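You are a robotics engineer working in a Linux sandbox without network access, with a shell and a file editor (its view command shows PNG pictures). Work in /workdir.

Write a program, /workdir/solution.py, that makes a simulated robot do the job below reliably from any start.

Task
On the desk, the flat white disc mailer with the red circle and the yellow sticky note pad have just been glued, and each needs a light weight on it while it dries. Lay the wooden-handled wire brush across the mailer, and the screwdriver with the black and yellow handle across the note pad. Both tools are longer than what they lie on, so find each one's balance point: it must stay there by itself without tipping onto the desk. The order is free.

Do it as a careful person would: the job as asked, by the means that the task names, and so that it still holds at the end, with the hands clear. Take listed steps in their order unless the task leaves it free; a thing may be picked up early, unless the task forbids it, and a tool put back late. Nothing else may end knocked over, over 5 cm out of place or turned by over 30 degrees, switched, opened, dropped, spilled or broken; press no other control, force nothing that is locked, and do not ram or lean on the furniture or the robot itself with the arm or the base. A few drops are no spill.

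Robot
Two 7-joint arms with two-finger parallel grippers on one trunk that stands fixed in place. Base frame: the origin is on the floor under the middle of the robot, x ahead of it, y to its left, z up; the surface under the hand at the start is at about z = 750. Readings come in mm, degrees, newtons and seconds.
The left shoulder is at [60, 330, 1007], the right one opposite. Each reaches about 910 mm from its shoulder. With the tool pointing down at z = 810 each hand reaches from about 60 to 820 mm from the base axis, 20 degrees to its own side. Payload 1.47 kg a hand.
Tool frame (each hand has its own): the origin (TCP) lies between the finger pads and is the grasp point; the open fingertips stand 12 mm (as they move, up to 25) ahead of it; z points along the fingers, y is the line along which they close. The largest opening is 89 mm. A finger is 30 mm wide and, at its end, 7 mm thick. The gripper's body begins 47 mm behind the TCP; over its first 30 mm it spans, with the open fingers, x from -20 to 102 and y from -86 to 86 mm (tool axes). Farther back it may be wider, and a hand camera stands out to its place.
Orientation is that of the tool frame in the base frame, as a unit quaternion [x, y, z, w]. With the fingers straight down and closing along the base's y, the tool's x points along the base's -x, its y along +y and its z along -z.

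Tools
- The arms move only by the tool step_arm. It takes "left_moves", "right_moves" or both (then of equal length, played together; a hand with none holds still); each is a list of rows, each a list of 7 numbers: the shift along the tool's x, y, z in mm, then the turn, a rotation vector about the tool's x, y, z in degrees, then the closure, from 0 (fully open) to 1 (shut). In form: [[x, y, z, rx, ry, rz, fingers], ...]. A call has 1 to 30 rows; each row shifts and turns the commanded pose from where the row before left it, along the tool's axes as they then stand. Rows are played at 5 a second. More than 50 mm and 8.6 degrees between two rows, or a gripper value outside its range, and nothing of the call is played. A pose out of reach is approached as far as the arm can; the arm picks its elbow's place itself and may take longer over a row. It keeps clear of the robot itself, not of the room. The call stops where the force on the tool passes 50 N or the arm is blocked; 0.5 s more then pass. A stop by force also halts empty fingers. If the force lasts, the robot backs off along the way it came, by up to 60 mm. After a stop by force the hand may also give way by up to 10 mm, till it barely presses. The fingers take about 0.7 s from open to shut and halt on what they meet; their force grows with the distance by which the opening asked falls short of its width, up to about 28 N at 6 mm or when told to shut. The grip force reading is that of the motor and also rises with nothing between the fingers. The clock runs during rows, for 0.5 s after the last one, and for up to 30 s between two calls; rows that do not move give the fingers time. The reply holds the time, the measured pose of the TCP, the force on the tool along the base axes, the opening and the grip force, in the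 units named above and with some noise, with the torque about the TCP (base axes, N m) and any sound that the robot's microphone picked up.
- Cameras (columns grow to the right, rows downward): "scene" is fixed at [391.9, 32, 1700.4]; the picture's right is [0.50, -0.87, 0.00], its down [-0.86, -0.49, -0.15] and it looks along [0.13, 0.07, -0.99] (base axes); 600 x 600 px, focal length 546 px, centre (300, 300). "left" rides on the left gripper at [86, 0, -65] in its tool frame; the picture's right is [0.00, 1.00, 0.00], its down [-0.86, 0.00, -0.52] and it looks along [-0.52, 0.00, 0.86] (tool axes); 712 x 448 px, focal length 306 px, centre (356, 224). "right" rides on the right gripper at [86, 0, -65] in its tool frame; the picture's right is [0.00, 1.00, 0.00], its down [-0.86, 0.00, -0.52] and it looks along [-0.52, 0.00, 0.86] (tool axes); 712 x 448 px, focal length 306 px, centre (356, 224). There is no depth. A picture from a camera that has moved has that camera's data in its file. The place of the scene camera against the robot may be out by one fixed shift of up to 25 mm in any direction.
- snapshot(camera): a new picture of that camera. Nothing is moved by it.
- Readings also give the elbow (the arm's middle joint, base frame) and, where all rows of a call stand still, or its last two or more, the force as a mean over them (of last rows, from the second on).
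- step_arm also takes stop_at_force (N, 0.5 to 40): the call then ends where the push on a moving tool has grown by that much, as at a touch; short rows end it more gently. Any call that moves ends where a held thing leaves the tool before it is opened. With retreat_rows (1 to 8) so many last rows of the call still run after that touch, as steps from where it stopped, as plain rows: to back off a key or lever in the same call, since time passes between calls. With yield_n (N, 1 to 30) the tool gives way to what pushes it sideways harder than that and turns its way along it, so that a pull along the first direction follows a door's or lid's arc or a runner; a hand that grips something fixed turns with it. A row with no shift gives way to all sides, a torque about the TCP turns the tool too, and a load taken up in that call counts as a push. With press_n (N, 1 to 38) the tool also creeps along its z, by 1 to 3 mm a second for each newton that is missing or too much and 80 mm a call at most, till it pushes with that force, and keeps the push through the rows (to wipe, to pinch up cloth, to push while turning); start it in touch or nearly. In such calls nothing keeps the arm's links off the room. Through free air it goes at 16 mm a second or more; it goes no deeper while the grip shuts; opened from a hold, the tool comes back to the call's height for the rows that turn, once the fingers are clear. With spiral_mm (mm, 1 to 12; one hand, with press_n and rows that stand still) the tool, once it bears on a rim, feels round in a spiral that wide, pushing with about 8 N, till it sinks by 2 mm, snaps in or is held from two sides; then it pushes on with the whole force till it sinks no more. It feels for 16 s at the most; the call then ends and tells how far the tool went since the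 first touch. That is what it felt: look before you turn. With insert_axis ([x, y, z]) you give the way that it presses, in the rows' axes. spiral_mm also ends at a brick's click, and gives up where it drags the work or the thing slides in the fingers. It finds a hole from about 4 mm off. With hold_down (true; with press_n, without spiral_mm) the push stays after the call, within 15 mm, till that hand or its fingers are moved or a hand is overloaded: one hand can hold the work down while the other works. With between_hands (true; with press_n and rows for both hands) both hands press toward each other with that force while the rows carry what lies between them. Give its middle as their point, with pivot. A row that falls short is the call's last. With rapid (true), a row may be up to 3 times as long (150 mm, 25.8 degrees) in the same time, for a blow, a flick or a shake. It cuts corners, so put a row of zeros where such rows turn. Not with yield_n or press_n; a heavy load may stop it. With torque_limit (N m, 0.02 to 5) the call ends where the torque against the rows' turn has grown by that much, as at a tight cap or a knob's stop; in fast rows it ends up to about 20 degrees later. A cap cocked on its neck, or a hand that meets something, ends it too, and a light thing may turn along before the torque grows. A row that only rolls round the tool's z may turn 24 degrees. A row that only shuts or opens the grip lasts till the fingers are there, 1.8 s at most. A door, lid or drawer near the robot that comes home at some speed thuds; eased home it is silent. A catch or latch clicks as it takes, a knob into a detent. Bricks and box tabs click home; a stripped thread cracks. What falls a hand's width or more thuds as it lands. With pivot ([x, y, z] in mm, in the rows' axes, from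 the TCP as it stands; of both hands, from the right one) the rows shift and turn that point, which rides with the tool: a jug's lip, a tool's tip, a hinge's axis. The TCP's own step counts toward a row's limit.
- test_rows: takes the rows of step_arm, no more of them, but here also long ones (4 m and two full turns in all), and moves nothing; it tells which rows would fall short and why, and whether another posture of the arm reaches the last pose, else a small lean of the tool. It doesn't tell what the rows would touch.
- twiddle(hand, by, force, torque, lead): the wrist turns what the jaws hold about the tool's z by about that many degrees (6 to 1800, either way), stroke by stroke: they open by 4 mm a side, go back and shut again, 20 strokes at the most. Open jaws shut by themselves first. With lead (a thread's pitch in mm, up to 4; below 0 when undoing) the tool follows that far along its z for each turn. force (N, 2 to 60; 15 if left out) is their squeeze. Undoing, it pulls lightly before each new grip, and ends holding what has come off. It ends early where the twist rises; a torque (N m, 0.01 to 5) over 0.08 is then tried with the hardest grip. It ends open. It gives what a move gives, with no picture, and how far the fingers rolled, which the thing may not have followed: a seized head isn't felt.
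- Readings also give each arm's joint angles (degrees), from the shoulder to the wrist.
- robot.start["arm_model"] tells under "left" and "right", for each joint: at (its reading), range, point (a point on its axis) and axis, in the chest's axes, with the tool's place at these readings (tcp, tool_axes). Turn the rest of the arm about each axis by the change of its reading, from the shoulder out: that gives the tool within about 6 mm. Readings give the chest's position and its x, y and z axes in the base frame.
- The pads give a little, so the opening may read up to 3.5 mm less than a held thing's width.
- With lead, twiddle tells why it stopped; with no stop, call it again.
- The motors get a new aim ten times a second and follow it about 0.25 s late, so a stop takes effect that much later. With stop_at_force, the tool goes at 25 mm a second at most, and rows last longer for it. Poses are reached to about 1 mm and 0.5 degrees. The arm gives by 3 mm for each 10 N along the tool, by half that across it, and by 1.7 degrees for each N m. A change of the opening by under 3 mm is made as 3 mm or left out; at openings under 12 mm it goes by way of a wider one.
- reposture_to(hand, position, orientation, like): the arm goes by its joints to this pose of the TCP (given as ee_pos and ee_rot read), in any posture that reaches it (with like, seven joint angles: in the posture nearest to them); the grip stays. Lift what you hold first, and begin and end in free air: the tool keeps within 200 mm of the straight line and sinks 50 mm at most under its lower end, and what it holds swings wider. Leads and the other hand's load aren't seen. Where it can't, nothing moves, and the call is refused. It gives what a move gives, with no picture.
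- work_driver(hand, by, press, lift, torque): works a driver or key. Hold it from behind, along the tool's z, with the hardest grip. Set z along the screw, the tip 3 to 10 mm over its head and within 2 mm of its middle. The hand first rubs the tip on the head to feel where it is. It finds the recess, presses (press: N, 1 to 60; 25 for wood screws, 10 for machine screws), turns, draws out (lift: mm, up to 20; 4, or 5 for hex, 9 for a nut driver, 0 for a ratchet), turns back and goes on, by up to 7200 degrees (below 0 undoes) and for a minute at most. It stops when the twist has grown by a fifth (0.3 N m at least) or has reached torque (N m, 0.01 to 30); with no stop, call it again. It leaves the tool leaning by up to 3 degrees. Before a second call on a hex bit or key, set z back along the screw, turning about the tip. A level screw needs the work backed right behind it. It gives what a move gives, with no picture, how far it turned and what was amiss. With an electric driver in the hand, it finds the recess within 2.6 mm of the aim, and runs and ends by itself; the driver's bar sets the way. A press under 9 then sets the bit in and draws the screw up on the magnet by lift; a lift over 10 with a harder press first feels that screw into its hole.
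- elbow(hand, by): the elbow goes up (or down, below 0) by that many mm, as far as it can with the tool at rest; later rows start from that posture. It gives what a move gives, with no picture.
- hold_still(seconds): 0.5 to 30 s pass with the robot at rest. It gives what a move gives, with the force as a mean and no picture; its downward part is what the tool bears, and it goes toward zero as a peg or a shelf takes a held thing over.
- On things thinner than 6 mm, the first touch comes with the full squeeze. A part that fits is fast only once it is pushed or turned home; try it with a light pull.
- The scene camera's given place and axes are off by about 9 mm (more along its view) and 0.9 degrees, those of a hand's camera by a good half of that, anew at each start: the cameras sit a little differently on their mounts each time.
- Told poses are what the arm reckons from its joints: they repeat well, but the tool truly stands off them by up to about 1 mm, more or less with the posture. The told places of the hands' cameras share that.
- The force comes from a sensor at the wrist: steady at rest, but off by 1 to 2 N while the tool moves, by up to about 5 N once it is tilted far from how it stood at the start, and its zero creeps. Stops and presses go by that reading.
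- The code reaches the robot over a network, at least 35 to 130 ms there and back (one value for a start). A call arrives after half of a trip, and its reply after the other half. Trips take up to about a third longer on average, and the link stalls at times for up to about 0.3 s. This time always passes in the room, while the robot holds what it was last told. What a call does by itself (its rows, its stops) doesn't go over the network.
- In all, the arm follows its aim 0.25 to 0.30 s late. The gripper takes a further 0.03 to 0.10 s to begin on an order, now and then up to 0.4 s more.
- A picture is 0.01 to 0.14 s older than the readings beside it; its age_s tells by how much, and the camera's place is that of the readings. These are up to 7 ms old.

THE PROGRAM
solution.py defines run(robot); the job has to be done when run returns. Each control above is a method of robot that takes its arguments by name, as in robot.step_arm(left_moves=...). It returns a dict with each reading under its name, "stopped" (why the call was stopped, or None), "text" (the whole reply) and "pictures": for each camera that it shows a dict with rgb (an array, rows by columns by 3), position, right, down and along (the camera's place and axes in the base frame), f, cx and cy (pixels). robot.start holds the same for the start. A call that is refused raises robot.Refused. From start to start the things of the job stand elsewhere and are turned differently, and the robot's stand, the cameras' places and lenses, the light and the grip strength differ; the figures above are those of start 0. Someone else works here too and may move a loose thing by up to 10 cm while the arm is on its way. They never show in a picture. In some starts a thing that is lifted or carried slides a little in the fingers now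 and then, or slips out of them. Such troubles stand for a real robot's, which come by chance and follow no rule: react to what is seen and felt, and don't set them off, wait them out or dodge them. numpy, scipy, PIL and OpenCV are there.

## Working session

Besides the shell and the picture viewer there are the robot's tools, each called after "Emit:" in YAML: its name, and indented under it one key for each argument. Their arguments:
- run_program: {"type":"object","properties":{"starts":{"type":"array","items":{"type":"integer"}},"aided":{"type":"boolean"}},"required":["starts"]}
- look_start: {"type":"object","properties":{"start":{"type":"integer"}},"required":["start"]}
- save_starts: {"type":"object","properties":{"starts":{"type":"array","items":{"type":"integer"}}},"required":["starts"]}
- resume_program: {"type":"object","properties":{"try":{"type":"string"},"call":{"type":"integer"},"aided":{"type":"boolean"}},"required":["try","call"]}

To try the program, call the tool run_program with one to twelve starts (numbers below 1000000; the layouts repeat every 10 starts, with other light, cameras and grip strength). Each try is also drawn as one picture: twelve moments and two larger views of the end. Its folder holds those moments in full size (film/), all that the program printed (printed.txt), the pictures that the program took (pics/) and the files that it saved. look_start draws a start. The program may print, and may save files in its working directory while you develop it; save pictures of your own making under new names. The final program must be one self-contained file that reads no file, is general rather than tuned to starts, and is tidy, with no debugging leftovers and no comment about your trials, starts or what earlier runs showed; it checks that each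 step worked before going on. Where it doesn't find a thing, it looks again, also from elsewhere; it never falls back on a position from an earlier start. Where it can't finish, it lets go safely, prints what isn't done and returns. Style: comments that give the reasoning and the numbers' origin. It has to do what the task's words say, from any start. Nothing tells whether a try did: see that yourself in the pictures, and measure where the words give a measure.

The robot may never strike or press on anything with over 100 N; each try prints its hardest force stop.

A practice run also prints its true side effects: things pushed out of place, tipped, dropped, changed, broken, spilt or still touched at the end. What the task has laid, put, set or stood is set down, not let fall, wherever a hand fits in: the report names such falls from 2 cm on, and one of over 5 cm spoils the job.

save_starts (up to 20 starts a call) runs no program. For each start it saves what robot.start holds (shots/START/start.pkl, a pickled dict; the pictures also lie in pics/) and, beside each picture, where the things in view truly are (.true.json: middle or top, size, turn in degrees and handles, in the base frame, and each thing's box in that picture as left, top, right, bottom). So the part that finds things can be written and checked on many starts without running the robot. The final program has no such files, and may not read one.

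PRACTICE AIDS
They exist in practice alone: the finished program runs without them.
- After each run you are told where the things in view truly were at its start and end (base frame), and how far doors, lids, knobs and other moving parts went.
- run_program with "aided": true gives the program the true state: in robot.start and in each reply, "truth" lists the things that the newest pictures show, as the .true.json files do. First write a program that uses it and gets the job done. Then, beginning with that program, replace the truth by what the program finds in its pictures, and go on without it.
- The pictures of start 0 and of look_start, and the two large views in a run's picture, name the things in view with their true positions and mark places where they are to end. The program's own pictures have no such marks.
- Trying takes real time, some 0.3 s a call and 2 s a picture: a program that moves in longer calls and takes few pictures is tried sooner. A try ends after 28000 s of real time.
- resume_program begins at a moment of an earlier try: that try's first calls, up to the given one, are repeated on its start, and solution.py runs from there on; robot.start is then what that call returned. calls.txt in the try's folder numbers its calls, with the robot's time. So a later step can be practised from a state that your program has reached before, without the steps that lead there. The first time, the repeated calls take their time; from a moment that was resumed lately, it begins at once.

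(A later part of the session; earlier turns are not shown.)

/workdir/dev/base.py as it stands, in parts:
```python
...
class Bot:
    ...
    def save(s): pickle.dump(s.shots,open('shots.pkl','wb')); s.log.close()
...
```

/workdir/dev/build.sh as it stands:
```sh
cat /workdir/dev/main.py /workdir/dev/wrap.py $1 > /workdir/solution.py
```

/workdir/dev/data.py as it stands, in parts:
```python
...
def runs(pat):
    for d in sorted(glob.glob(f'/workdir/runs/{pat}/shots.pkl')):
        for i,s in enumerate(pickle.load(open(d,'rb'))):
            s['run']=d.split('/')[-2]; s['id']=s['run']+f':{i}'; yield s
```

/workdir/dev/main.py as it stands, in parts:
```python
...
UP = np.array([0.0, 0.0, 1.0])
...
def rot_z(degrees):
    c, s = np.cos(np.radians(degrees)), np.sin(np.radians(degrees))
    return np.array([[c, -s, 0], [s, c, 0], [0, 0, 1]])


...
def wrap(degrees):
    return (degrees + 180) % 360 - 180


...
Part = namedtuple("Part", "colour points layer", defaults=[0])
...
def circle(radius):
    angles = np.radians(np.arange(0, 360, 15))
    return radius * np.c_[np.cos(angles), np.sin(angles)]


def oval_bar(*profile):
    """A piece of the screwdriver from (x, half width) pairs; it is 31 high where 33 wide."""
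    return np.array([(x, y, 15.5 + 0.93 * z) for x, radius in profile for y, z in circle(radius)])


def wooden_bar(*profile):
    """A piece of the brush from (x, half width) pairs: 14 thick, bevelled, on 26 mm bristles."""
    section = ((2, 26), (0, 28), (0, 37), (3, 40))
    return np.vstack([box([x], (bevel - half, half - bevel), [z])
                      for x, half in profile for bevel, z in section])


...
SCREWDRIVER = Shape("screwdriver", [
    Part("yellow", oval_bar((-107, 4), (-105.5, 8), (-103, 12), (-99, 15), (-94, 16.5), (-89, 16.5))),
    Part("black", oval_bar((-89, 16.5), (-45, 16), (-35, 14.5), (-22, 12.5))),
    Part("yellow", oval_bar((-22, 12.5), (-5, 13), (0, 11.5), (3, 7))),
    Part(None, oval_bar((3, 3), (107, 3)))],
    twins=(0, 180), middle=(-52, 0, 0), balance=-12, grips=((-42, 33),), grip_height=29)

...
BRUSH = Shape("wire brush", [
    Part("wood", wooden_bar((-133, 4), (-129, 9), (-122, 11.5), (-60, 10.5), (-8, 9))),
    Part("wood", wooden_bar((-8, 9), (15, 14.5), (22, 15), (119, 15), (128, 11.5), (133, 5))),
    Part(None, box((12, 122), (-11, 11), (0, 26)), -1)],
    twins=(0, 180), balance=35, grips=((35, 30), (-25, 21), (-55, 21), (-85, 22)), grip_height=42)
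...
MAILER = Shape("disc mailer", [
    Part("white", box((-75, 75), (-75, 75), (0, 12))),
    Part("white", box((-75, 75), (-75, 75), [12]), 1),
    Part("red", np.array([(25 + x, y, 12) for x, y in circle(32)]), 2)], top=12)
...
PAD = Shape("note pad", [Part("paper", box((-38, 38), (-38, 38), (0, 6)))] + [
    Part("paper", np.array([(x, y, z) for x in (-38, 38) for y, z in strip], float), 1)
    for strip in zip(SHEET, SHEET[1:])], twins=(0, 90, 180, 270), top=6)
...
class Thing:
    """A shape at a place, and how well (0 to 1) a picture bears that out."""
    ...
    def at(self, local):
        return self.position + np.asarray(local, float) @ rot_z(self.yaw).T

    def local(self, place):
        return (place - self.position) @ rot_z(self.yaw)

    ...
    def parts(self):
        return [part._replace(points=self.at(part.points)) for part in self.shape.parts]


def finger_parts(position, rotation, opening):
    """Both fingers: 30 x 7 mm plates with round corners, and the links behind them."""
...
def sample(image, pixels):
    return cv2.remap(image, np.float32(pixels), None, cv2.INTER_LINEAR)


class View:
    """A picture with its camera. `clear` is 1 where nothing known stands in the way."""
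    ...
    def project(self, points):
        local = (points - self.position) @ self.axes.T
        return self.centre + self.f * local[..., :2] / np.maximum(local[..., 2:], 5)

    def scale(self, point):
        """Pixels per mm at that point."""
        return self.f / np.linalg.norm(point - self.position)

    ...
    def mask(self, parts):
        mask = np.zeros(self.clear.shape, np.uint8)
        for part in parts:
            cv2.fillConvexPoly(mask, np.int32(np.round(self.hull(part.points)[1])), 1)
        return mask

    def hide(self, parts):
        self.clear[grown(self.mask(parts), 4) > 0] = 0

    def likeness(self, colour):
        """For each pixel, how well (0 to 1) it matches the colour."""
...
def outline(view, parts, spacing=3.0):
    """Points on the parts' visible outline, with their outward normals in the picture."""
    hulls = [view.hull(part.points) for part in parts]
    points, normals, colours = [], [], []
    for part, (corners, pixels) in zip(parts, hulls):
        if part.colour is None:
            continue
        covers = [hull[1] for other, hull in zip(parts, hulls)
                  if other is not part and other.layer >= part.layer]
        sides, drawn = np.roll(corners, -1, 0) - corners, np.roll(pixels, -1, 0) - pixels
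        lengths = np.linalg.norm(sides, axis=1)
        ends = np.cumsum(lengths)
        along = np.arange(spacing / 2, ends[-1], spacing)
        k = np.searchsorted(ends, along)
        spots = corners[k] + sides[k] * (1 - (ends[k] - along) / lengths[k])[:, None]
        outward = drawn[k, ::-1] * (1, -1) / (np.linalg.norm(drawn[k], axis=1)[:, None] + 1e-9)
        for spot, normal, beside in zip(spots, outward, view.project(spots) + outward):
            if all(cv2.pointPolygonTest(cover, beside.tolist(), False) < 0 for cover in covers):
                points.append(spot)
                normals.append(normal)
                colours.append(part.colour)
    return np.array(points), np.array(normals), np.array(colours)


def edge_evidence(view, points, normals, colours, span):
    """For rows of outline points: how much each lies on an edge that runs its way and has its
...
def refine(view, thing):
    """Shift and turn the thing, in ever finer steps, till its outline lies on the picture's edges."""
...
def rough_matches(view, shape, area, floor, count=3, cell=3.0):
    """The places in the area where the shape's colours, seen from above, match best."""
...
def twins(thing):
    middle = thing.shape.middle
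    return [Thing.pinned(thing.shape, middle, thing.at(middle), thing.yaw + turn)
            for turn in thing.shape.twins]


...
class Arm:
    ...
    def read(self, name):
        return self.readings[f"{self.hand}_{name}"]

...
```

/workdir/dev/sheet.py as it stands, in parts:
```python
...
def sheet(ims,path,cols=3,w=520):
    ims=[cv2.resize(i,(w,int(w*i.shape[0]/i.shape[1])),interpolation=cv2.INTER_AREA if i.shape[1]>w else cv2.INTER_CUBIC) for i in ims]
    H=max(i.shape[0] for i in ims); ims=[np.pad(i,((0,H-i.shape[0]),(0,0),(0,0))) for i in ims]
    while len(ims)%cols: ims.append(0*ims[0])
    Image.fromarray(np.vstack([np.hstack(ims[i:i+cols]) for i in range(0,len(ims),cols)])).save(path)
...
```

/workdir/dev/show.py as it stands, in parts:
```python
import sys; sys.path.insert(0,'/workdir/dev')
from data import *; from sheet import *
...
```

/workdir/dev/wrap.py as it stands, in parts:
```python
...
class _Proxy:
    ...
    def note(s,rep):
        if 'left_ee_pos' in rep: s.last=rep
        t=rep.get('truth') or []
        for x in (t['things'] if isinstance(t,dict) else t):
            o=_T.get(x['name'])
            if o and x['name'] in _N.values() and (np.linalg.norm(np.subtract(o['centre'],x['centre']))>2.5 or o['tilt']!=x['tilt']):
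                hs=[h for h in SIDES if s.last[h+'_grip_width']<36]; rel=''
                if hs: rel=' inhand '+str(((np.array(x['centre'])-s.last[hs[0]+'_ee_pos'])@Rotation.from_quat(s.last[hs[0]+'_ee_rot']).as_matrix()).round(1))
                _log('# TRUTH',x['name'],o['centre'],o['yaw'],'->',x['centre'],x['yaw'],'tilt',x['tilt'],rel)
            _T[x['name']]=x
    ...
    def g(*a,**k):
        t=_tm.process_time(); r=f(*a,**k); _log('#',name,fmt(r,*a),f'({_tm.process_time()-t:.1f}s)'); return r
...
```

Emit:
resume_program:
  try: "007_start4"
  call: 40
  aided: true

```text
start 4: the program crashed; ended at 116 s after 13 calls; force stops 0; side effects: none; picture: runs/008_start4/film.png
truly, at the start (base frame, mm): flat screwdriver middle [442.0, 39.0, 765.0], turned -110.0 degrees; sticky note pad middle [488.0, -270.0, 753.0], turned 95.0 degrees; wire brush middle [775.0, 186.0, 770.0], turned 7.0 degrees; disc mailer middle [586.0, 41.0, 756.0], turned 177.0 degrees; audio mixer computer level knob middle [583.0, -244.0, 788.0], turned to 135.0 degrees (shut 0.0, open 270.0); audio mixer deck level knob middle [583.0, -206.0, 788.0], turned to 0.0 degrees (shut 0.0, open 270.0); audio mixer computer pan knob middle [608.0, -244.0, 791.0], turned to 135.0 degrees (shut 0.0, open 270.0); audio mixer guest level knob middle [583.0, -168.0, 788.0], turned to 0.0 degrees (shut 0.0, open 270.0); audio mixer deck pan knob middle [608.0, -206.0, 791.0], turned to 135.0 degrees (shut 0.0, open 270.0); audio mixer guest pan knob middle [608.0, -168.0, 791.0], turned to 135.0 degrees (shut 0.0, open 270.0); audio mixer computer bass knob middle [633.0, -244.0, 794.0], turned to 135.0 degrees (shut 0.0, open 270.0); audio mixer main fader middle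 [609.0, -322.0, 792.0], slid to 30.0 (shut 0.0, open 60.0); audio mixer deck bass knob middle [633.0, -206.0, 794.0], turned to 135.0 degrees (shut 0.0, open 270.0); audio mixer mic level knob middle [583.0, -130.0, 788.0], turned to 0.0 degrees (shut 0.0, open 270.0); audio mixer guest bass knob middle [633.0, -168.0, 794.0], turned to 135.0 degrees (shut 0.0, open 270.0); audio mixer mic pan knob middle [608.0, -130.0, 791.0], turned to 135.0 degrees (shut 0.0, open 270.0)
truly, at the end (base frame, mm): flat screwdriver middle [481.0, -287.0, 771.0], turned -79.0 degrees; sticky note pad middle [488.0, -270.0, 753.0], turned 95.0 degrees; wire brush middle [792.0, 186.0, 770.0], turned 7.0 degrees; disc mailer middle [586.0, 41.0, 756.0], turned 177.0 degrees; speaker lead middle [1031.0, 280.0, 861.0]; mixer lead middle [906.0, -38.0, 783.0]; speaker lead middle [1050.0, 303.0, 882.0]; mixer lead middle [901.0, -80.0, 782.0]; mixer lead middle [902.0, -110.0, 783.0]; headphone amplifier balance knob middle [862.0, -127.0, 779.0], turned to 135.0 degrees (shut 0.0, open 270.0); mixer mic plug middle [734.0, -130.0, 832.0], turned -90.0 degrees; speaker lead middle [1125.0, 295.0, 876.0]; audio mixer mic gain knob middle [684.0, -130.0, 800.0], turned to 0.0 degrees (shut 0.0, open 270.0); mixer lead middle [902.0, -144.0, 783.0]; audio mixer mic treble knob middle [659.0, -130.0, 797.0], turned to 135.0 degrees (shut 0.0, open 270.0); headphone amplifier volume knob middle [862.0, -170.0, 779.0], turned to 0.0 degrees (shut 0.0, open 270.0)
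truly, parts that move: audio mixer computer level knob turns from 0 (shut) to 270 (open) degrees: 135 at the start, 135 to 135 on the way, 135 at the end; audio mixer deck level knob turns from 0 (shut) to 270 (open) degrees: 0 at the start, 0 to 0 on the way, 0 at the end; audio mixer computer pan knob turns from 0 (shut) to 270 (open) degrees: 135 at the start, 135 to 135 on the way, 135 at the end; audio mixer guest level knob turns from 0 (shut) to 270 (open) degrees: 0 at the start, 0 to 0 on the way, 0 at the end; audio mixer deck pan knob turns from 0 (shut) to 270 (open) degrees: 135 at the start, 135 to 135 on the way, 135 at the end; audio mixer guest pan knob turns from 0 (shut) to 270 (open) degrees: 135 at the start, 135 to 135 on the way, 135 at the end; audio mixer computer bass knob turns from 0 (shut) to 270 (open) degrees: 135 at the start, 135 to 135 on the way, 135 at the end; audio mixer main fader slides from 0 (shut) to 60 (open) mm: 30 at the start, 30 to 30 on the way, 30 at the end
[-11, ([-34.0, -4.0, -12.0], 0), (-12.0, 0), (-36.0, 1), (-36.0, 1), (-36.0, 1), (-36.0, 1), ('OUT', 112.7, 30.0, 28.1)]
Traceback (most recent call last):
  File "solution.py", line 1036, in run
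    arm.grip(55); arm.move(arm.pose().at_height(830),10)
                  ~~~~~~~~^^^^^^^^^^^^^^^^^^^^^^^^^^^^^^
  File "solution.py", line 642, in move
    raise Trouble(f"the {self.hand} hand did not arrive ({stopped or 'out of reach'})")
<run_path>.Trouble: the left hand did not arrive (out of reach)
```

```bash
cd /workdir; grep -E '^#|snap' runs/007_start2/log.txt | grep -v TRUTH| head -34 | cut -c1-120; echo; grep -E '^#|snap' runs/007_start3/log.txt | grep -v TRUTH| grep -A8 'snap 15' | cut -c1-120; echo;  grep -E '^#|snap' runs/007_start6/log.txt | grep -v choose | sed -n 13,36p | cut -c1-120; echo;  grep -E '^#|snap' runs/007_start9/log.txt | grep -v TRUTH | sed -n 13,31p | cut -c1-120
```

```text
  snap 0 left prepare/g/measure_mount/look
# measure_mount left [ 5.2  1.5 -0.1] (0.5s)
  snap 1 right prepare/g/measure_mount/look
# measure_mount right [-3.  -3.4 -3. ] (0.4s)
  snap 2 scene survey/scene
# find screwdriver None (1.2s)
# find wire brush [792.2 122.1 750. ] -8.2 s=0.66 ERR [ -8.8 -13.4] 0.8 tilt 0 (1.4s)
# find disc mailer [682.7 -54.5 750. ] 108.5 s=0.75 ERR [-10.9  10.2] 0.5 tilt 0 (1.6s)
# find note pad [ 461.8 -207.3  750. ] -73.9 s=0.75 ERR [ 15.6 -12. ] 0.1 tilt 0 (1.3s)
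# find mixer [ 702.8 -291.3  750. ] 0.8 s=0.42 (0.6s)
  snap 3 right inspect_mixer/look_down/look
# find mixer [ 707.2 -275.1  750. ] 0.2 s=0.42 (0.6s)
  snap 4 right inspect/look_down/look
# find screwdriver None (1.4s)
  snap 5 right inspect/look_down/look
# find screwdriver None (1.0s)
  snap 6 right inspect/look_down/look
# find screwdriver None (1.2s)
  snap 7 right inspect/look_down/look
# find screwdriver None (1.5s)
  snap 8 left inspect/look_down/look
# find screwdriver [486.8 131.7 750. ] -173.1 s=0.43 ERR [-3.9 -0.2] -0.1 tilt 0 (1.5s)
  snap 9 left inspect/look_down/look
# find screwdriver [487.2 131.1 750. ] -173.1 s=0.35 ERR [-4.2  0.4] -0.1 tilt 0 (0.9s)
# choose ('right', -42, 33, 180, 0) -> [ 476. -221.  756.] -89 h=781 cost=23 slant 15 (0.2s)
  snap 10 right inspect/look_down/look
# find note pad [ 470.9 -189.6  750. ] -73.9 s=0.74 ERR [1.1 1.7] 0.1 tilt 0 (2.2s)
  snap 11 right g/find_curl/look
# find_curl note pad [ 470.  -189.4  750. ] -73.6 s=0.57 ERR [0.7 0.9] 0.4 tilt 0 (0.7s)
  snap 12 right inspect/look_down/look
# find screwdriver [487.6 130.8 750. ] -173.3 s=0.32 ERR [-4.5  0.8] -0.3 tilt 0 (1.0s)
# lies_well False [-300.2  119.     0. ] (0.0s)
# choose ('right', -42, 33, 180, 0) -> [ 484. -203.  756.] -89 h=781 cost=23 slant 15 (0.3s)
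  snap 13 right pick_up/look

  snap 15 left bring/g/sight_base/look
# find disc mailer None (1.9s)
# sight_base None (1.9s)
  snap 16 scene bring/scene
# find disc mailer [522.4  45.5 750. ] -173.7 s=0.58 ERR [-0.5  8.6] 0.3 tilt 0 (1.5s)
# choose ('left', 35, 30, 0, 0) -> [488.  39. 762.] 10 h=775 cost=13 (0.1s)
  snap 17 left bring/g/sight_base/look
# find disc mailer [519.4  51.1 750. ] -174.0 s=0.39 ERR [1.9 2.7] -0.0 tilt 0 (2.1s)
# sight_base disc mailer [519.4  51.1 750. ] -174.0 s=0.39 ERR [1.9 2.7] -0.0 tilt 0 (2.6s)

  snap 4 right inspect/look_down/look
# find note pad [ 446.1 -319.4  750. ] -62.4 s=0.78 ERR [-0.5  0.3] -0.4 tilt 0 (2.1s)
  snap 5 right g/find_curl/look
# find_curl note pad [ 446.2 -320.3  750. ] -62.1 s=0.54 ERR [0.4 0.1] -0.1 tilt 0 (0.5s)
  snap 6 right inspect/look_down/look
# find screwdriver [393.6 -25.7 750. ] 78.1 s=0.39 ERR [-5.1  1.5] -0.9 tilt 0 (0.7s)
# lies_well False [-275.8   83.5    0. ] (0.0s)
  snap 7 right pick_up/look
# find screwdriver [394.3 -26.  750. ] 78.2 s=0.35 ERR [-5.2  0.7] -0.8 tilt 0 (1.0s)
# TRUTH flat screwdriver [396.0, -21.0, 765.0] 79.0 -> [396.0, -21.0, 765.0] 78.0 tilt 2  inhand [46.5  0.6 13.6]
# TRUTH flat screwdriver [396.0, -21.0, 765.0] 78.0 -> [396.0, -21.0, 834.0] 78.0 tilt 1  inhand [47.   0.4 14. ]
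# TRUTH flat screwdriver [396.0, -21.0, 834.0] 78.0 -> [469.0, -305.0, 832.0] -59.0 tilt 2  inhand [46.8  0.9 13.5]
# TRUTH flat screwdriver [469.0, -305.0, 832.0] -59.0 -> [463.0, -336.0, 832.0] -78.0 tilt 2  inhand [46.7  0.6 13.6]
  snap 8 right bring/g/sight_base/look
# find note pad [ 446.8 -321.2  750. ] -62.7 s=0.63 ERR [1.5 0.2] -0.7 tilt 0 (2.6s)
# sight_base note pad [ 447.  -321.4  750. ] -62.4 s=0.62 ERR [1.7 0.2] -0.4 tilt 0 (3.2s)
# TRUTH flat screwdriver [463.0, -336.0, 832.0] -78.0 -> [464.0, -338.0, 788.0] -78.0 tilt 2  inhand [46.8  0.  14.3]
# TRUTH flat screwdriver [464.0, -338.0, 788.0] -78.0 -> [464.0, -338.0, 772.0] -78.0 tilt 1  inhand [47.1  0.2 12.4]
# TRUTH flat screwdriver [464.0, -338.0, 772.0] -78.0 -> [464.0, -338.0, 771.0] -78.0 tilt 0 
  snap 9 right verify/look_down/look
# find screwdriver None (0.8s)
# find note pad [ 448.  -321.5  750. ] -62.1 s=0.51 ERR [2.3 1.1] -0.1 tilt 0 (2.2s)
  snap 10 scene survey/scene
# find screwdriver [ 466.7 -336.2  750. ] -75.6 s=0.38 ERR [-1.2  3. ] 2.4 tilt 0 (1.0s)

# choose ('right', -42, 33, 0, 0) -> [ 442. -174.  756.] -62 h=818 cost=64 slant 35 (0.3s)
  snap 4 right inspect/look_down/look
# find note pad [ 438.2 -182.2  750. ] -26.6 s=0.76 ERR [0.3 2.2] -0.6 tilt 0 (2.4s)
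  snap 5 right g/find_curl/look
# find_curl note pad [ 437. -183.  750.] -26.9 s=0.57 ERR [-0.5  0.9] -0.9 tilt 0 (0.7s)
  snap 6 right inspect/look_down/look
# find screwdriver [419.4  27.1 750. ] 89.7 s=0.49 ERR [-2.9  0.6] -0.3 tilt 0 (1.0s)
# lies_well False [-105.2  168.8    0. ] (0.0s)
# choose ('right', -42, 33, 0, 0) -> [ 451. -186.  756.] -69 h=818 cost=68 slant 42 (0.2s)
  snap 7 right pick_up/look
# find screwdriver [419.9  24.9 750. ] 90.0 s=0.38 ERR [-5.1  0.1] -0.0 tilt 0 (1.0s)
# choose ('right', -42, 33, 0, 0) -> [ 451. -186.  756.] -69 h=818 cost=68 slant 42 (0.2s)
  snap 8 right bring/g/sight_base/look
# find note pad [ 438.8 -183.1  750. ] -26.2 s=0.67 ERR [1.2 1.6] -0.2 tilt 0 (2.5s)
# sight_base note pad [ 438.8 -183.1  750. ] -26.2 s=0.67 ERR [1.2 1.6] -0.2 tilt 0 (3.0s)
  snap 9 right verify/look_down/look
# find screwdriver [ 457.2 -184.2  756. ] -69.0 s=0.25 ERR [-5.   3.2] -0.0 tilt 0 (1.2s)
# find note pad [ 440.  -184.2  750. ] -25.7 s=0.77 ERR [2.8 1.1] 0.3 tilt 0 (2.7s)
# lies_well True [ 6.7 15.9  6. ] (0.0s)
```

```bash
cd /workdir && cat > dev/views.py <<'E'
import sys,re; sys.path.insert(0,'/workdir/dev')
from main import *; from data import *; from sheet import *
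SH={'screwdriver':SCREWDRIVER,'pad':PAD,'brush':BRUSH,'mailer':MAILER}
def mounts(run):
    return {h:np.array(v.split(),float) for h,v in re.findall(r'measure_mount (\w+) \[(.*?)\]',open(f'/workdir/runs/{run}/log.txt').read())}
def view_of(s):
    h=s['cam']
    if h=='scene': return View(s['pic'])
    R=Rotation.from_quat(s['state'][h+'_ee_rot']).as_matrix(); m=mounts(s['run']).get(h,np.zeros(3)) if 'run' in s else np.zeros(3)
    v=View(s['pic'],R@m); v.hide(finger_parts(np.array(s['state'][h+'_ee_pos']),R,s['state'][h+'_grip_width'])); return v
H={'screwdriver':15.4,'pad':3,'brush':20,'mailer':6}
def true(s,k):
    u=s['truth'][NAMES[k]]; return Thing(SH[k],np.array(u['centre'],float)-H[k]*UP,u['yaw'])
def overlay(s,v,t,mm,out=420,at=None,txt=''):
    X=t.at(t.shape.middle if at is None else at)+10*UP; c=v.project(X); r=mm*v.scale(X); k=out/(2*r)
    M=np.array([[k,0,out/2-k*c[0]],[0,k,out/2-k*c[1]]]); im=cv2.warpAffine(s['pic']['rgb'],M,(out,out),flags=cv2.INTER_CUBIC)
    for p in v.project(outline(v,t.parts())[0]): cv2.circle(im,tuple(np.int32(np.round(M@[*p,1]))),1,(0,255,255),-1)
    cv2.putText(im,s['id'][4:]+' '+txt,(4,14),0,0.45,(0,255,0),1); return im
E
cat > /tmp/a.py <<'E'
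import sys; sys.path.insert(0,'/workdir/dev')
from views import *
S={s['id']:s for s in runs('00[67]*')}; ims=[]
for i in ['007_start2:2','006_start1:2','007_start6:9','007_start9:9','006_start0:14','007_start2:12','006_start0:8','006_start1:7','007_start6:7','007_start2:13','007_start7:7','007_start9:7']:
    s=S[i]; v=view_of(s); t=true(s,'screwdriver')
    f=max((refine(v,tw) for r in rough_matches(v,SCREWDRIVER,(t.position[:2]-40,t.position[:2]+40),t.position[2]) for tw in twins(r)),key=lambda f:f.score)
    ims.append(overlay(s,v,f,110,at=(-30,0,0),txt=f'{f.score:.2f} {t.local(f.position)[:2].round(1)}'))
sheet(ims,'/tmp/s.png',4,420)
E
python3 /tmp/a.py
```

```text
(no output)
```

View /tmp/s.png

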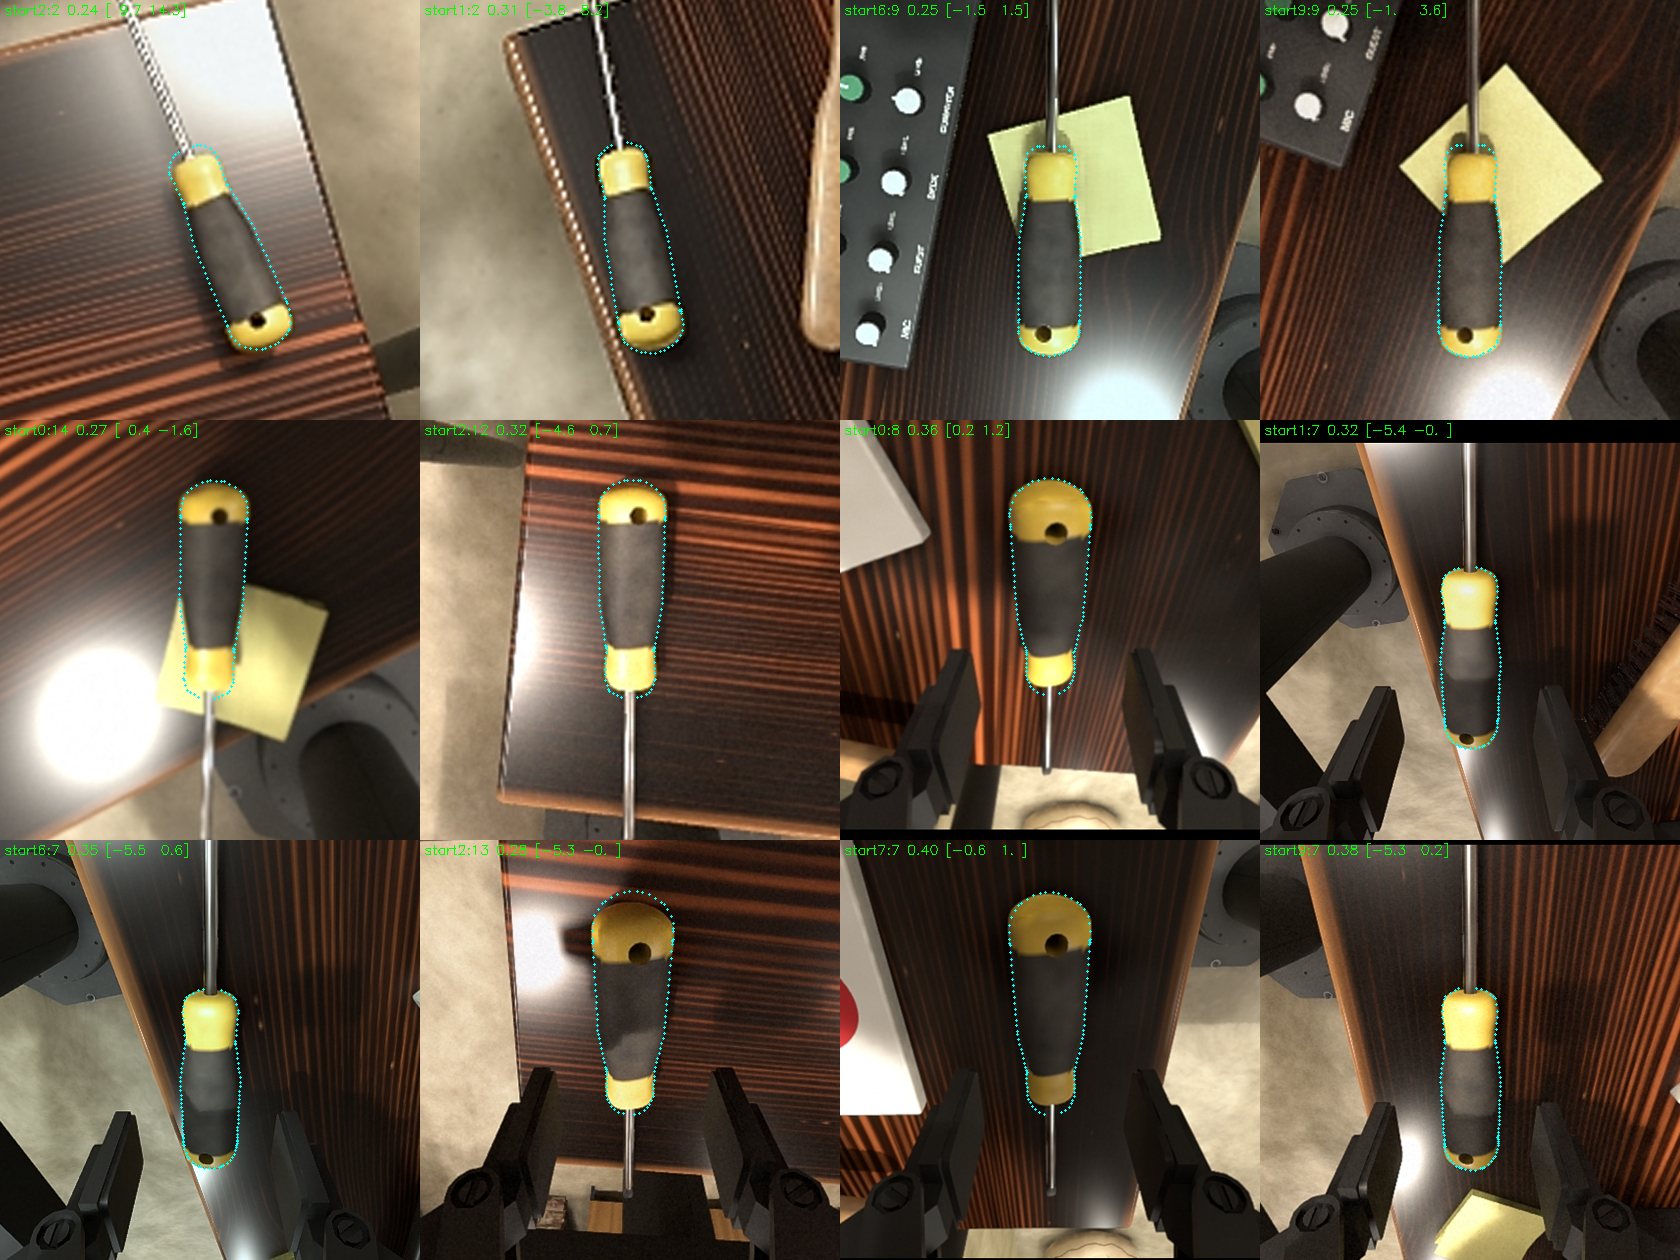

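```bash
cd /workdir && cat > /tmp/a.py <<'E'
import sys; sys.path.insert(0,'/workdir/dev')
from views import *
from collections import defaultdict
D=defaultdict(list); Pf=defaultdict(list)
for s in runs('00[67]*'):
    h=s['cam']
    if h=='scene' or 'prepare' in s['tag']: continue
    v=view_of(s); R=Rotation.from_quat(s['state'][h+'_ee_rot']).as_matrix(); psi=np.degrees(np.arctan2(R[1,0],R[0,0])); hi=s['state'][h+'_ee_pos'][2]>900
    for k in ('pad','mailer','brush'):
        if NAMES[k] not in s['truth'] or 'sight' in s['tag']: continue
        t=true(s,k); c=v.project(t.position)
        if abs(c[0]-356)>130 or abs(c[1]-224)>120: continue
        f=refine(v,t)
        if f.score>0.4: D[k,hi].append([*((f.position-t.position)@rot_z(psi))[:2],*t.local(f.position)[:2]])
    t=true(s,'screwdriver'); c=v.project(t.at((-50,0,20)))
    if abs(c[0]-356)<130 and abs(c[1]-224)<120 and 'sight' not in s['tag']:
        f=refine(v,t); y=t.local(f.position)[1]; out=[]
        for s0,z in((-107,15.5),(-88,30.5),(-23,27),(-1,18)):
            xs=np.arange(s0-7,s0+7,0.25); pts=t.at(np.stack([np.c_[xs,0*xs+y+dy,0*xs+z] for dy in ((-6,6) if s0>-5 else (-7,7) if s0==-88 else (-2,2))]))
            col=sample(v.rgb,v.project(pts)).mean(0); yel=col[:,0]-col[:,2]; g=np.abs(np.gradient(yel))**3; out.append((g*xs).sum()/g.sum())
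        Pf[hi,int(round(abs(wrap(psi-t.yaw))/90))].append(out)
for k,a in D.items(): print(k,len(a),np.mean(a,0).round(1),np.std(a,0).round(1))
for k,a in sorted(Pf.items()): print(k,len(a),np.median(a,0).round(1),np.std(a,0).round(1))
E
python3 /tmp/a.py
```

```text
('pad', True) 26 [-0.   0.1  0.3  0.5] [1.6 1.4 1.6 1.3]
('pad', False) 11 [-0.6 -0.1 -0.4  0.3] [1.1 1.  1.  1.1]
('mailer', True) 21 [-0.6 -0.3  0.9  0.4] [0.9 1.3 1.1 1.1]
('brush', True) 27 [-1.6 -0.1 -3.6 -0.8] [3.5 1.6 1.5 1.2]
('brush', False) 15 [-1.3 -0.4 -4.  -0.9] [4.2 1.5 1.6 1.3]
(False, 0) 4 [-109.7  -91.5  -25.8   -0.9] [1.  0.3 0.3 0.2]
(False, 1) 1 [-110.1  -87.3  -25.3   -2.9] [0. 0. 0. 0.]
(False, 2) 6 [-107.7  -89.3  -27.7   -0.3] [1.1 0.6 0.8 1.4]
(True, 0) 10 [-109.8  -89.5  -25.3   -2.8] [1.2 1.2 1.1 1.1]
(True, 1) 3 [-109.5  -91.1  -26.4   -2.8] [1.5 2.3 1.3 1. ]
(True, 2) 16 [-107.   -89.1  -26.7   -2. ] [1.7 1.1 1.5 1.2]
```

```bash
cd /workdir && cat > /tmp/a.py <<'E'
import sys; sys.path.insert(0,'/workdir/dev')
from views import *
rows=[]
for k,z,x0,x1 in(('brush',34,-145,145),('screwdriver',16,-120,25)):
    acc=[]; sc=1600/(x1-x0)
    for s in runs('00[67]*'):
        h=s['cam']
        if h=='scene' or 'look_down' not in s['tag']: continue
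        v=view_of(s); t=true(s,k); c=v.project(t.at(t.shape.middle))
        if abs(c[0]-356)>40 or abs(c[1]-224)>90 or t.position[2]>752: continue
        f=refine(v,t); y=t.local(f.position)[1]; f=Thing(t.shape,t.at((0,y,0)),f.yaw)
        X,Y=np.meshgrid(np.arange(1600)/sc+x0,np.arange(-22,22,1/sc))
        acc.append(sample(np.float32(s['pic']['rgb']),v.project(f.at(np.stack([X,Y,0*X+z],-1)))))
    im=np.uint8(np.median(acc,0)).copy(); print(k,len(acc))
    for p in t.shape.parts:
        if p.colour: cv2.polylines(im,[cv2.convexHull(np.int32((p.points[:,:2]-(x0,-22))*sc))],True,(0,255,255),1)
    for x in range(-140,141,10): cv2.putText(im,str(x),(int((x-x0)*sc),12),0,0.35,(0,255,0),1); cv2.line(im,(int((x-x0)*sc),0),(int((x-x0)*sc),22),(0,255,0))
    rows.append(im)
Image.fromarray(np.vstack(rows)).save('/tmp/s.png')
E
python3 /tmp/a.py; python3 -c "
import json;print([ (t['name'],t.get('size')) for t in json.load(open('/workdir/shots/0/pics/000_scene.true.json'))['things']][:4])"
```

```text
brush 15
screwdriver 12
[('flat screwdriver', [214.0, 34.0, 31.0]), ('sticky note pad', [76.0, 76.0, 6.0]), ('wire brush', [266.0, 30.0, 40.0]), ('disc mailer', [150.0, 150.0, 12.0])]
```

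View /tmp/s.png

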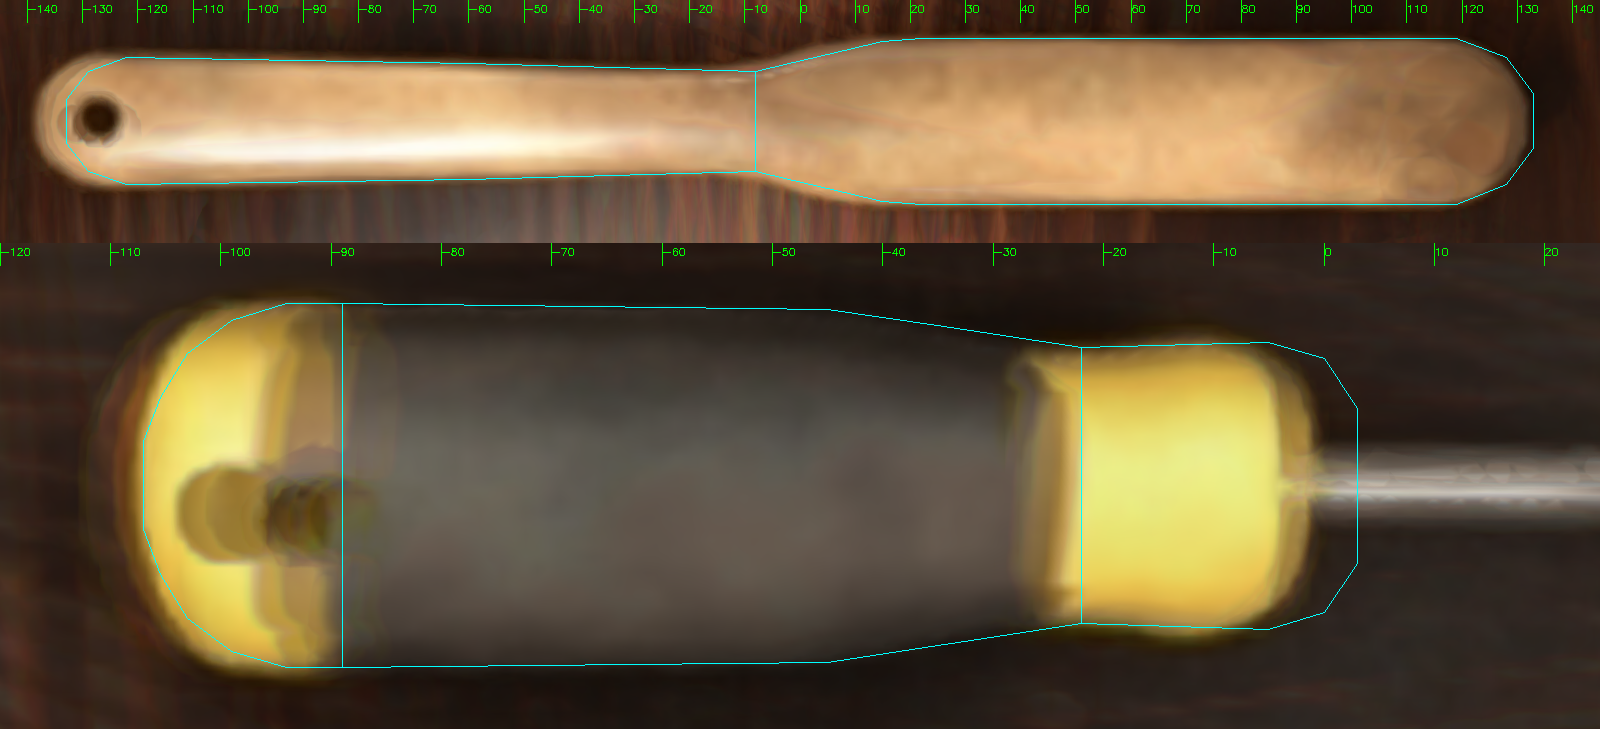

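```bash
cd /workdir && cp dev/main.py dev/main_v1.py && python3 - <<'E'
s=open('dev/main.py').read()
def rep(a,b):
    global s
    assert s.count(a)==1,a
    s=s.replace(a,b)
rep('''    """A piece of the screwdriver from (x, half width) pairs; it is 31 high where 33 wide."""
    return np.array([(x, y, 15.5 + 0.93 * z)''','''    """A piece of the screwdriver from (x, half width) pairs; it is 31 high where 34 wide."""
    return np.array([(x, y, 15.5 + 0.91 * z)''')
rep('''    Part("yellow", oval_bar((-107, 4), (-105.5, 8), (-103, 12), (-99, 15), (-94, 16.5), (-89, 16.5))),
    Part("black", oval_bar((-89, 16.5), (-45, 16), (-35, 14.5), (-22, 12.5))),
    Part("yellow", oval_bar((-22, 12.5), (-5, 13), (0, 11.5), (3, 7))),
    Part(None, oval_bar((3, 3), (107, 3)))],
    twins=(0, 180), middle=(-52, 0, 0),''','''    Part("yellow", oval_bar((-108, 4), (-106.5, 9), (-104, 13), (-100, 16), (-95, 17), (-89, 17))),
    Part("black", oval_bar((-89, 17), (-48, 16), (-38, 14.5), (-26, 12.5))),
    Part("yellow", oval_bar((-26, 12.5), (-9, 13), (-4, 11.5), (-2, 7))),
    Part(None, oval_bar((-2, 3), (107, 3)))],
    twins=(0, 180), middle=(-55, 0, 0),''')
rep('''wooden_bar((-133, 4), (-129, 9), (-122, 11.5), (-60, 10.5), (-8, 9))''','''wooden_bar((-137, 4), (-133, 9.5), (-126, 12), (-60, 11), (-12, 9.5))''')
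rep('''wooden_bar((-8, 9), (15, 14.5), (22, 15), (119, 15), (128, 11.5), (133, 5))''','''wooden_bar((-12, 9.5), (9, 14.5), (18, 15), (116, 15), (125, 11.5), (130, 5))''')
rep('''        covers = [hull[1] for other, hull in zip(parts, hulls)
                  if other is not part and other.layer >= part.layer]
''','''        # A neighbour hides the outline, except for the seam on top where the colour changes.
        covers = [(hull[1], other.points[:, 2].mean() + 4 if other.colour not in (None, part.colour) else np.inf)
                  for other, hull in zip(parts, hulls) if other is not part and other.layer >= part.layer]
''')
rep('''            if all(cv2.pointPolygonTest(cover, beside.tolist(), False) < 0 for cover in covers):
''','''            if all(spot[2] > seam or cv2.pointPolygonTest(cover, beside.tolist(), False) < 0
                   for cover, seam in covers):
''')
open('dev/main.py','w').write(s)
E
cat > /tmp/a.py <<'E'
import sys; sys.path.insert(0,'/workdir/dev')
from views import *
from collections import defaultdict
D=defaultdict(list); ims=[]
for s in runs('00[67]*'):
    if 'prepare' in s['tag']: continue
    v=view_of(s); kind=s['tag'].split('/')[0]
    for k in('screwdriver','brush'):
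        t=true(s,k); c=v.project(t.at(t.shape.middle)+15*UP)
        if s['cam']!='scene' and (abs(c[0]-356)>100 or abs(c[1]-224)>180): continue
        f,g=[refine(v,tw) for tw in twins(t)] if s['cam']!='scene' else sorted((refine(v,tw) for r in rough_matches(v,t.shape,(t.position[:2]-40,t.position[:2]+40),t.position[2],1) for tw in twins(r)),key=lambda f:abs(wrap(f.yaw-t.yaw)))
        D[k,kind].append([f.score,f.score-g.score,*t.local(f.position)[:2],wrap(f.yaw-t.yaw)])
        if 'sight' in s['tag'] and s['id'] in('007_start3:15','007_start3:17','007_start4:8','007_start6:14','007_start6:8','007_start2:24'):
            im=s['pic']['rgb'].copy()
            for p in v.project(outline(v,f.parts())[0]): cv2.circle(im,tuple(np.int32(np.round(p))),1,(0,255,255),-1)
            cv2.putText(im,s['id']+f' {f.score:.2f}',(4,14),0,0.5,(0,255,0),1); ims.append(im)
for k,a in D.items(): a=np.array(a); print(k,len(a),'min',a.min(0).round(2),'mean',a.mean(0).round(2),'max',a.max(0).round(1)[2:])
sheet(ims,'/tmp/s.png',3,560)
E
python3 /tmp/a.py
```

```text
('screwdriver', 'survey') 36 min [  0.29   0.12 -20.58 -14.2   -2.15] mean [ 0.41  0.15 -0.82  2.64  0.27] max [15.9 19.   2.5]
('brush', 'survey') 36 min [  0.43   0.1   -6.86 -17.51  -0.75] mean [ 0.58  0.28  5.78 -0.34  0.13] max [18.9 19.6  1.7]
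('screwdriver', 'inspect') 15 min [ 0.27  0.04 -3.35 -0.5  -1.13] mean [ 0.38  0.17 -0.62  1.05 -0.2 ] max [2.4 2.8 1. ]
('screwdriver', 'pick_up') 11 min [ 0.28  0.14 -3.03 -0.55 -1.27] mean [ 0.35  0.17 -0.34  0.54 -0.47] max [1.3 2.5 0.5]
('screwdriver', 'bring') 15 min [ 0.18  0.04 -5.92 -3.92 -4.3 ] mean [ 0.29  0.09  0.07  0.26 -0.8 ] max [ 2.6 16.5  0.5]
('screwdriver', 'verify') 13 min [ 0.26  0.13 -2.64 -1.48 -0.94] mean [ 0.35  0.17 -0.52  1.01  0.2 ] max [1.2 3.4 3.1]
('brush', 'inspect') 15 min [ 0.47  0.25 -2.95 -2.75 -0.26] mean [ 0.56  0.3   0.11 -1.01  0.14] max [1.8 1.9 0.7]
('brush', 'pick_up') 15 min [ 0.4   0.18 -4.96 -2.6  -0.26] mean [ 0.46  0.23 -0.15 -0.9   0.26] max [3.4 1.9 1.3]
('brush', 'bring') 12 min [ 0.03 -0.01 -6.57 -2.98 -1.1 ] mean [0.25 0.05 2.68 1.02 0.87] max [ 6.9 17.  10.1]
('brush', 'verify') 10 min [ 0.41  0.2  -2.3  -2.18 -0.46] mean [ 0.46  0.24  0.13 -0.49  0.1 ] max [1.5 1.8 0.5]
('screwdriver', 'g') 1 min [0.18 0.07 0.18 4.08 4.93] mean [0.18 0.07 0.18 4.08 4.93] max [0.2 4.1 4.9]
```

View /tmp/s.png

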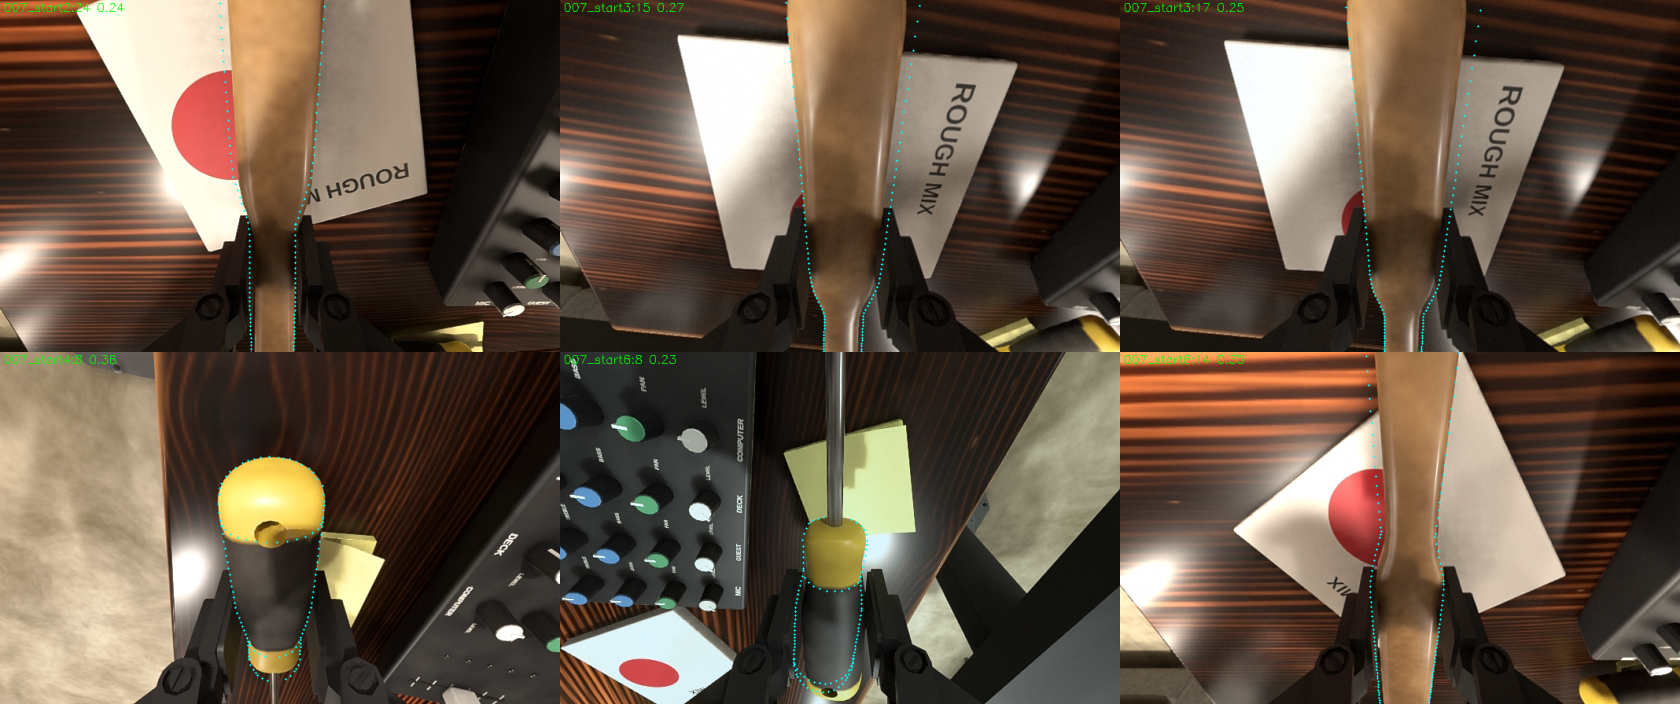

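```bash
cd /workdir && cat > /tmp/a.py <<'E'
import sys; sys.path.insert(0,'/workdir/dev')
from views import *
B=[]; rows=[]; col={'yellow':[],'black':[]}
for s in runs('00[67]*'):
    if 'prepare' in s['tag']: continue
    v=view_of(s); kind=s['tag'].split('/')[0]
    for k in('screwdriver','brush'):
        t=true(s,k); c=v.project(t.at(t.shape.middle)+15*UP)
        if s['cam']!='scene' and (abs(c[0]-356)>60 or abs(c[1]-224)>180): continue
        if k=='brush':
            if kind in('bring','pick_up'): B.append((v,t,kind))
            continue
        f=refine(v,t) if s['cam']!='scene' else max((refine(v,tw) for r in rough_matches(v,t.shape,(t.position[:2]-40,t.position[:2]+40),t.position[2],1) for tw in twins(r)),key=lambda f:f.score)
        P=f.parts(); p,n,cs=outline(v,P); st,seen=edge_evidence(v,p[None],n,cs,max(1.5,v.scale(f.position)))
        r=[f.score]
        for c in('yellow','black'):
            m=(v.mask([q for q in P if q.colour==c])>0)&(v.clear>0)&(v.mask([q for q in P if q.colour!=c])==0)
            r+=[st[0,cs==c].sum()/max(1,seen[0,cs==c].sum()),seen[0,cs==c].sum(),v.likeness(c)[m].mean()]
            L=np.log(v.rgb[m]+10); col[c].append(np.median(np.c_[L[:,0]-L[:,1],L[:,1]-L[:,2],v.rgb[m][:,1]],0))
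        r.append(f.score/(st.sum()/seen.sum())); rows.append((kind,r))
for kind in sorted(set(k for k,_ in rows)): a=np.array([r for k,r in rows if k==kind]); print(kind,a.mean(0).round(2),a.min(0).round(2))
for c in col: print(c,np.percentile(col[c],[0,10,50,90,100],axis=0).round(2).T)
def brush(zh,zn,ze):
    hz=lambda x:np.interp(x,(-137,-12,10),(ze,zn,zh))
    return replace(BRUSH,parts=[p._replace(points=p.points+np.outer(hz(p.points[:,0])*(p.points[:,2]>1),UP)) for p in BRUSH.parts])
for z in[(0,0,0),(-2,-2,0),(-4,-4,0),(-4,-4,-4),(-6,-6,0),(-6,-4,0),(-8,-8,0),(-8,-6,0),(-10,-10,0)]:
    sh=brush(*z); F=[(refine(v,replace(t,shape=sh)),t,k) for v,t,k in B]
    print(z,[np.mean([f.score for f,t,k in F if k==kk]).round(3) for kk in('bring','pick_up')],np.mean([t.local(f.position)[0] for f,t,k in F]).round(1),np.std([t.local(f.position)[0] for f,t,k in F]).round(1))
E
python3 /tmp/a.py
```

```text
bring [ 0.29  0.4  60.47  0.84  0.27 29.93  0.93  0.8 ] [ 0.18  0.28 48.    0.76  0.15 18.    0.85  0.73]
inspect [ 0.39  0.53 64.85  0.79  0.42 57.77  0.96  0.8 ] [ 0.27  0.38 61.    0.6   0.36 55.    0.93  0.71]
pick_up [ 0.35  0.49 64.82  0.82  0.39 57.45  0.96  0.8 ] [ 0.28  0.38 63.    0.61  0.32 54.    0.9   0.69]
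survey [ 0.41  0.51 61.86  0.92  0.47 59.56  0.87  0.84] [ 0.29  0.37 47.    0.68  0.24 54.    0.76  0.77]
verify [ 0.35  0.43 65.    0.86  0.44 58.36  0.9   0.81] [ 0.26  0.36 64.    0.65  0.36 56.    0.84  0.72]
yellow [[0.0000e+00 7.0000e-02 1.6000e-01 2.2000e-01 2.8000e-01]
 [4.6000e-01 6.0000e-01 7.2000e-01 8.5000e-01 9.2000e-01]
 [8.9220e+01 1.1226e+02 1.8666e+02 2.1210e+02 2.5252e+02]]
black [[-3.0000e-02  6.0000e-02  1.0000e-01  1.3000e-01  1.5000e-01]
 [ 5.0000e-02  1.0000e-01  1.2000e-01  1.5000e-01  1.6000e-01]
 [ 2.3670e+01  4.0480e+01  7.0290e+01  8.4290e+01  1.0293e+02]]
(0, 0, 0) [np.float64(0.25), np.float64(0.46)] 1.3 3.1
(-2, -2, 0) [np.float64(0.29), np.float64(0.508)] 1.1 2.2
(-4, -4, 0) [np.float64(0.361), np.float64(0.533)] 0.2 1.0
(-4, -4, -4) [np.float64(0.367), np.float64(0.534)] -0.6 1.9
(-6, -6, 0) [np.float64(0.402), np.float64(0.534)] -0.1 2.1
(-6, -4, 0) [np.float64(0.409), np.float64(0.536)] 0.4 1.7
(-8, -8, 0) [np.float64(0.388), np.float64(0.523)] -0.2 3.2
(-8, -6, 0) [np.float64(0.385), np.float64(0.521)] 1.0 2.5
(-10, -10, 0) [np.float64(0.347), np.float64(0.502)] -0.3 4.3
```

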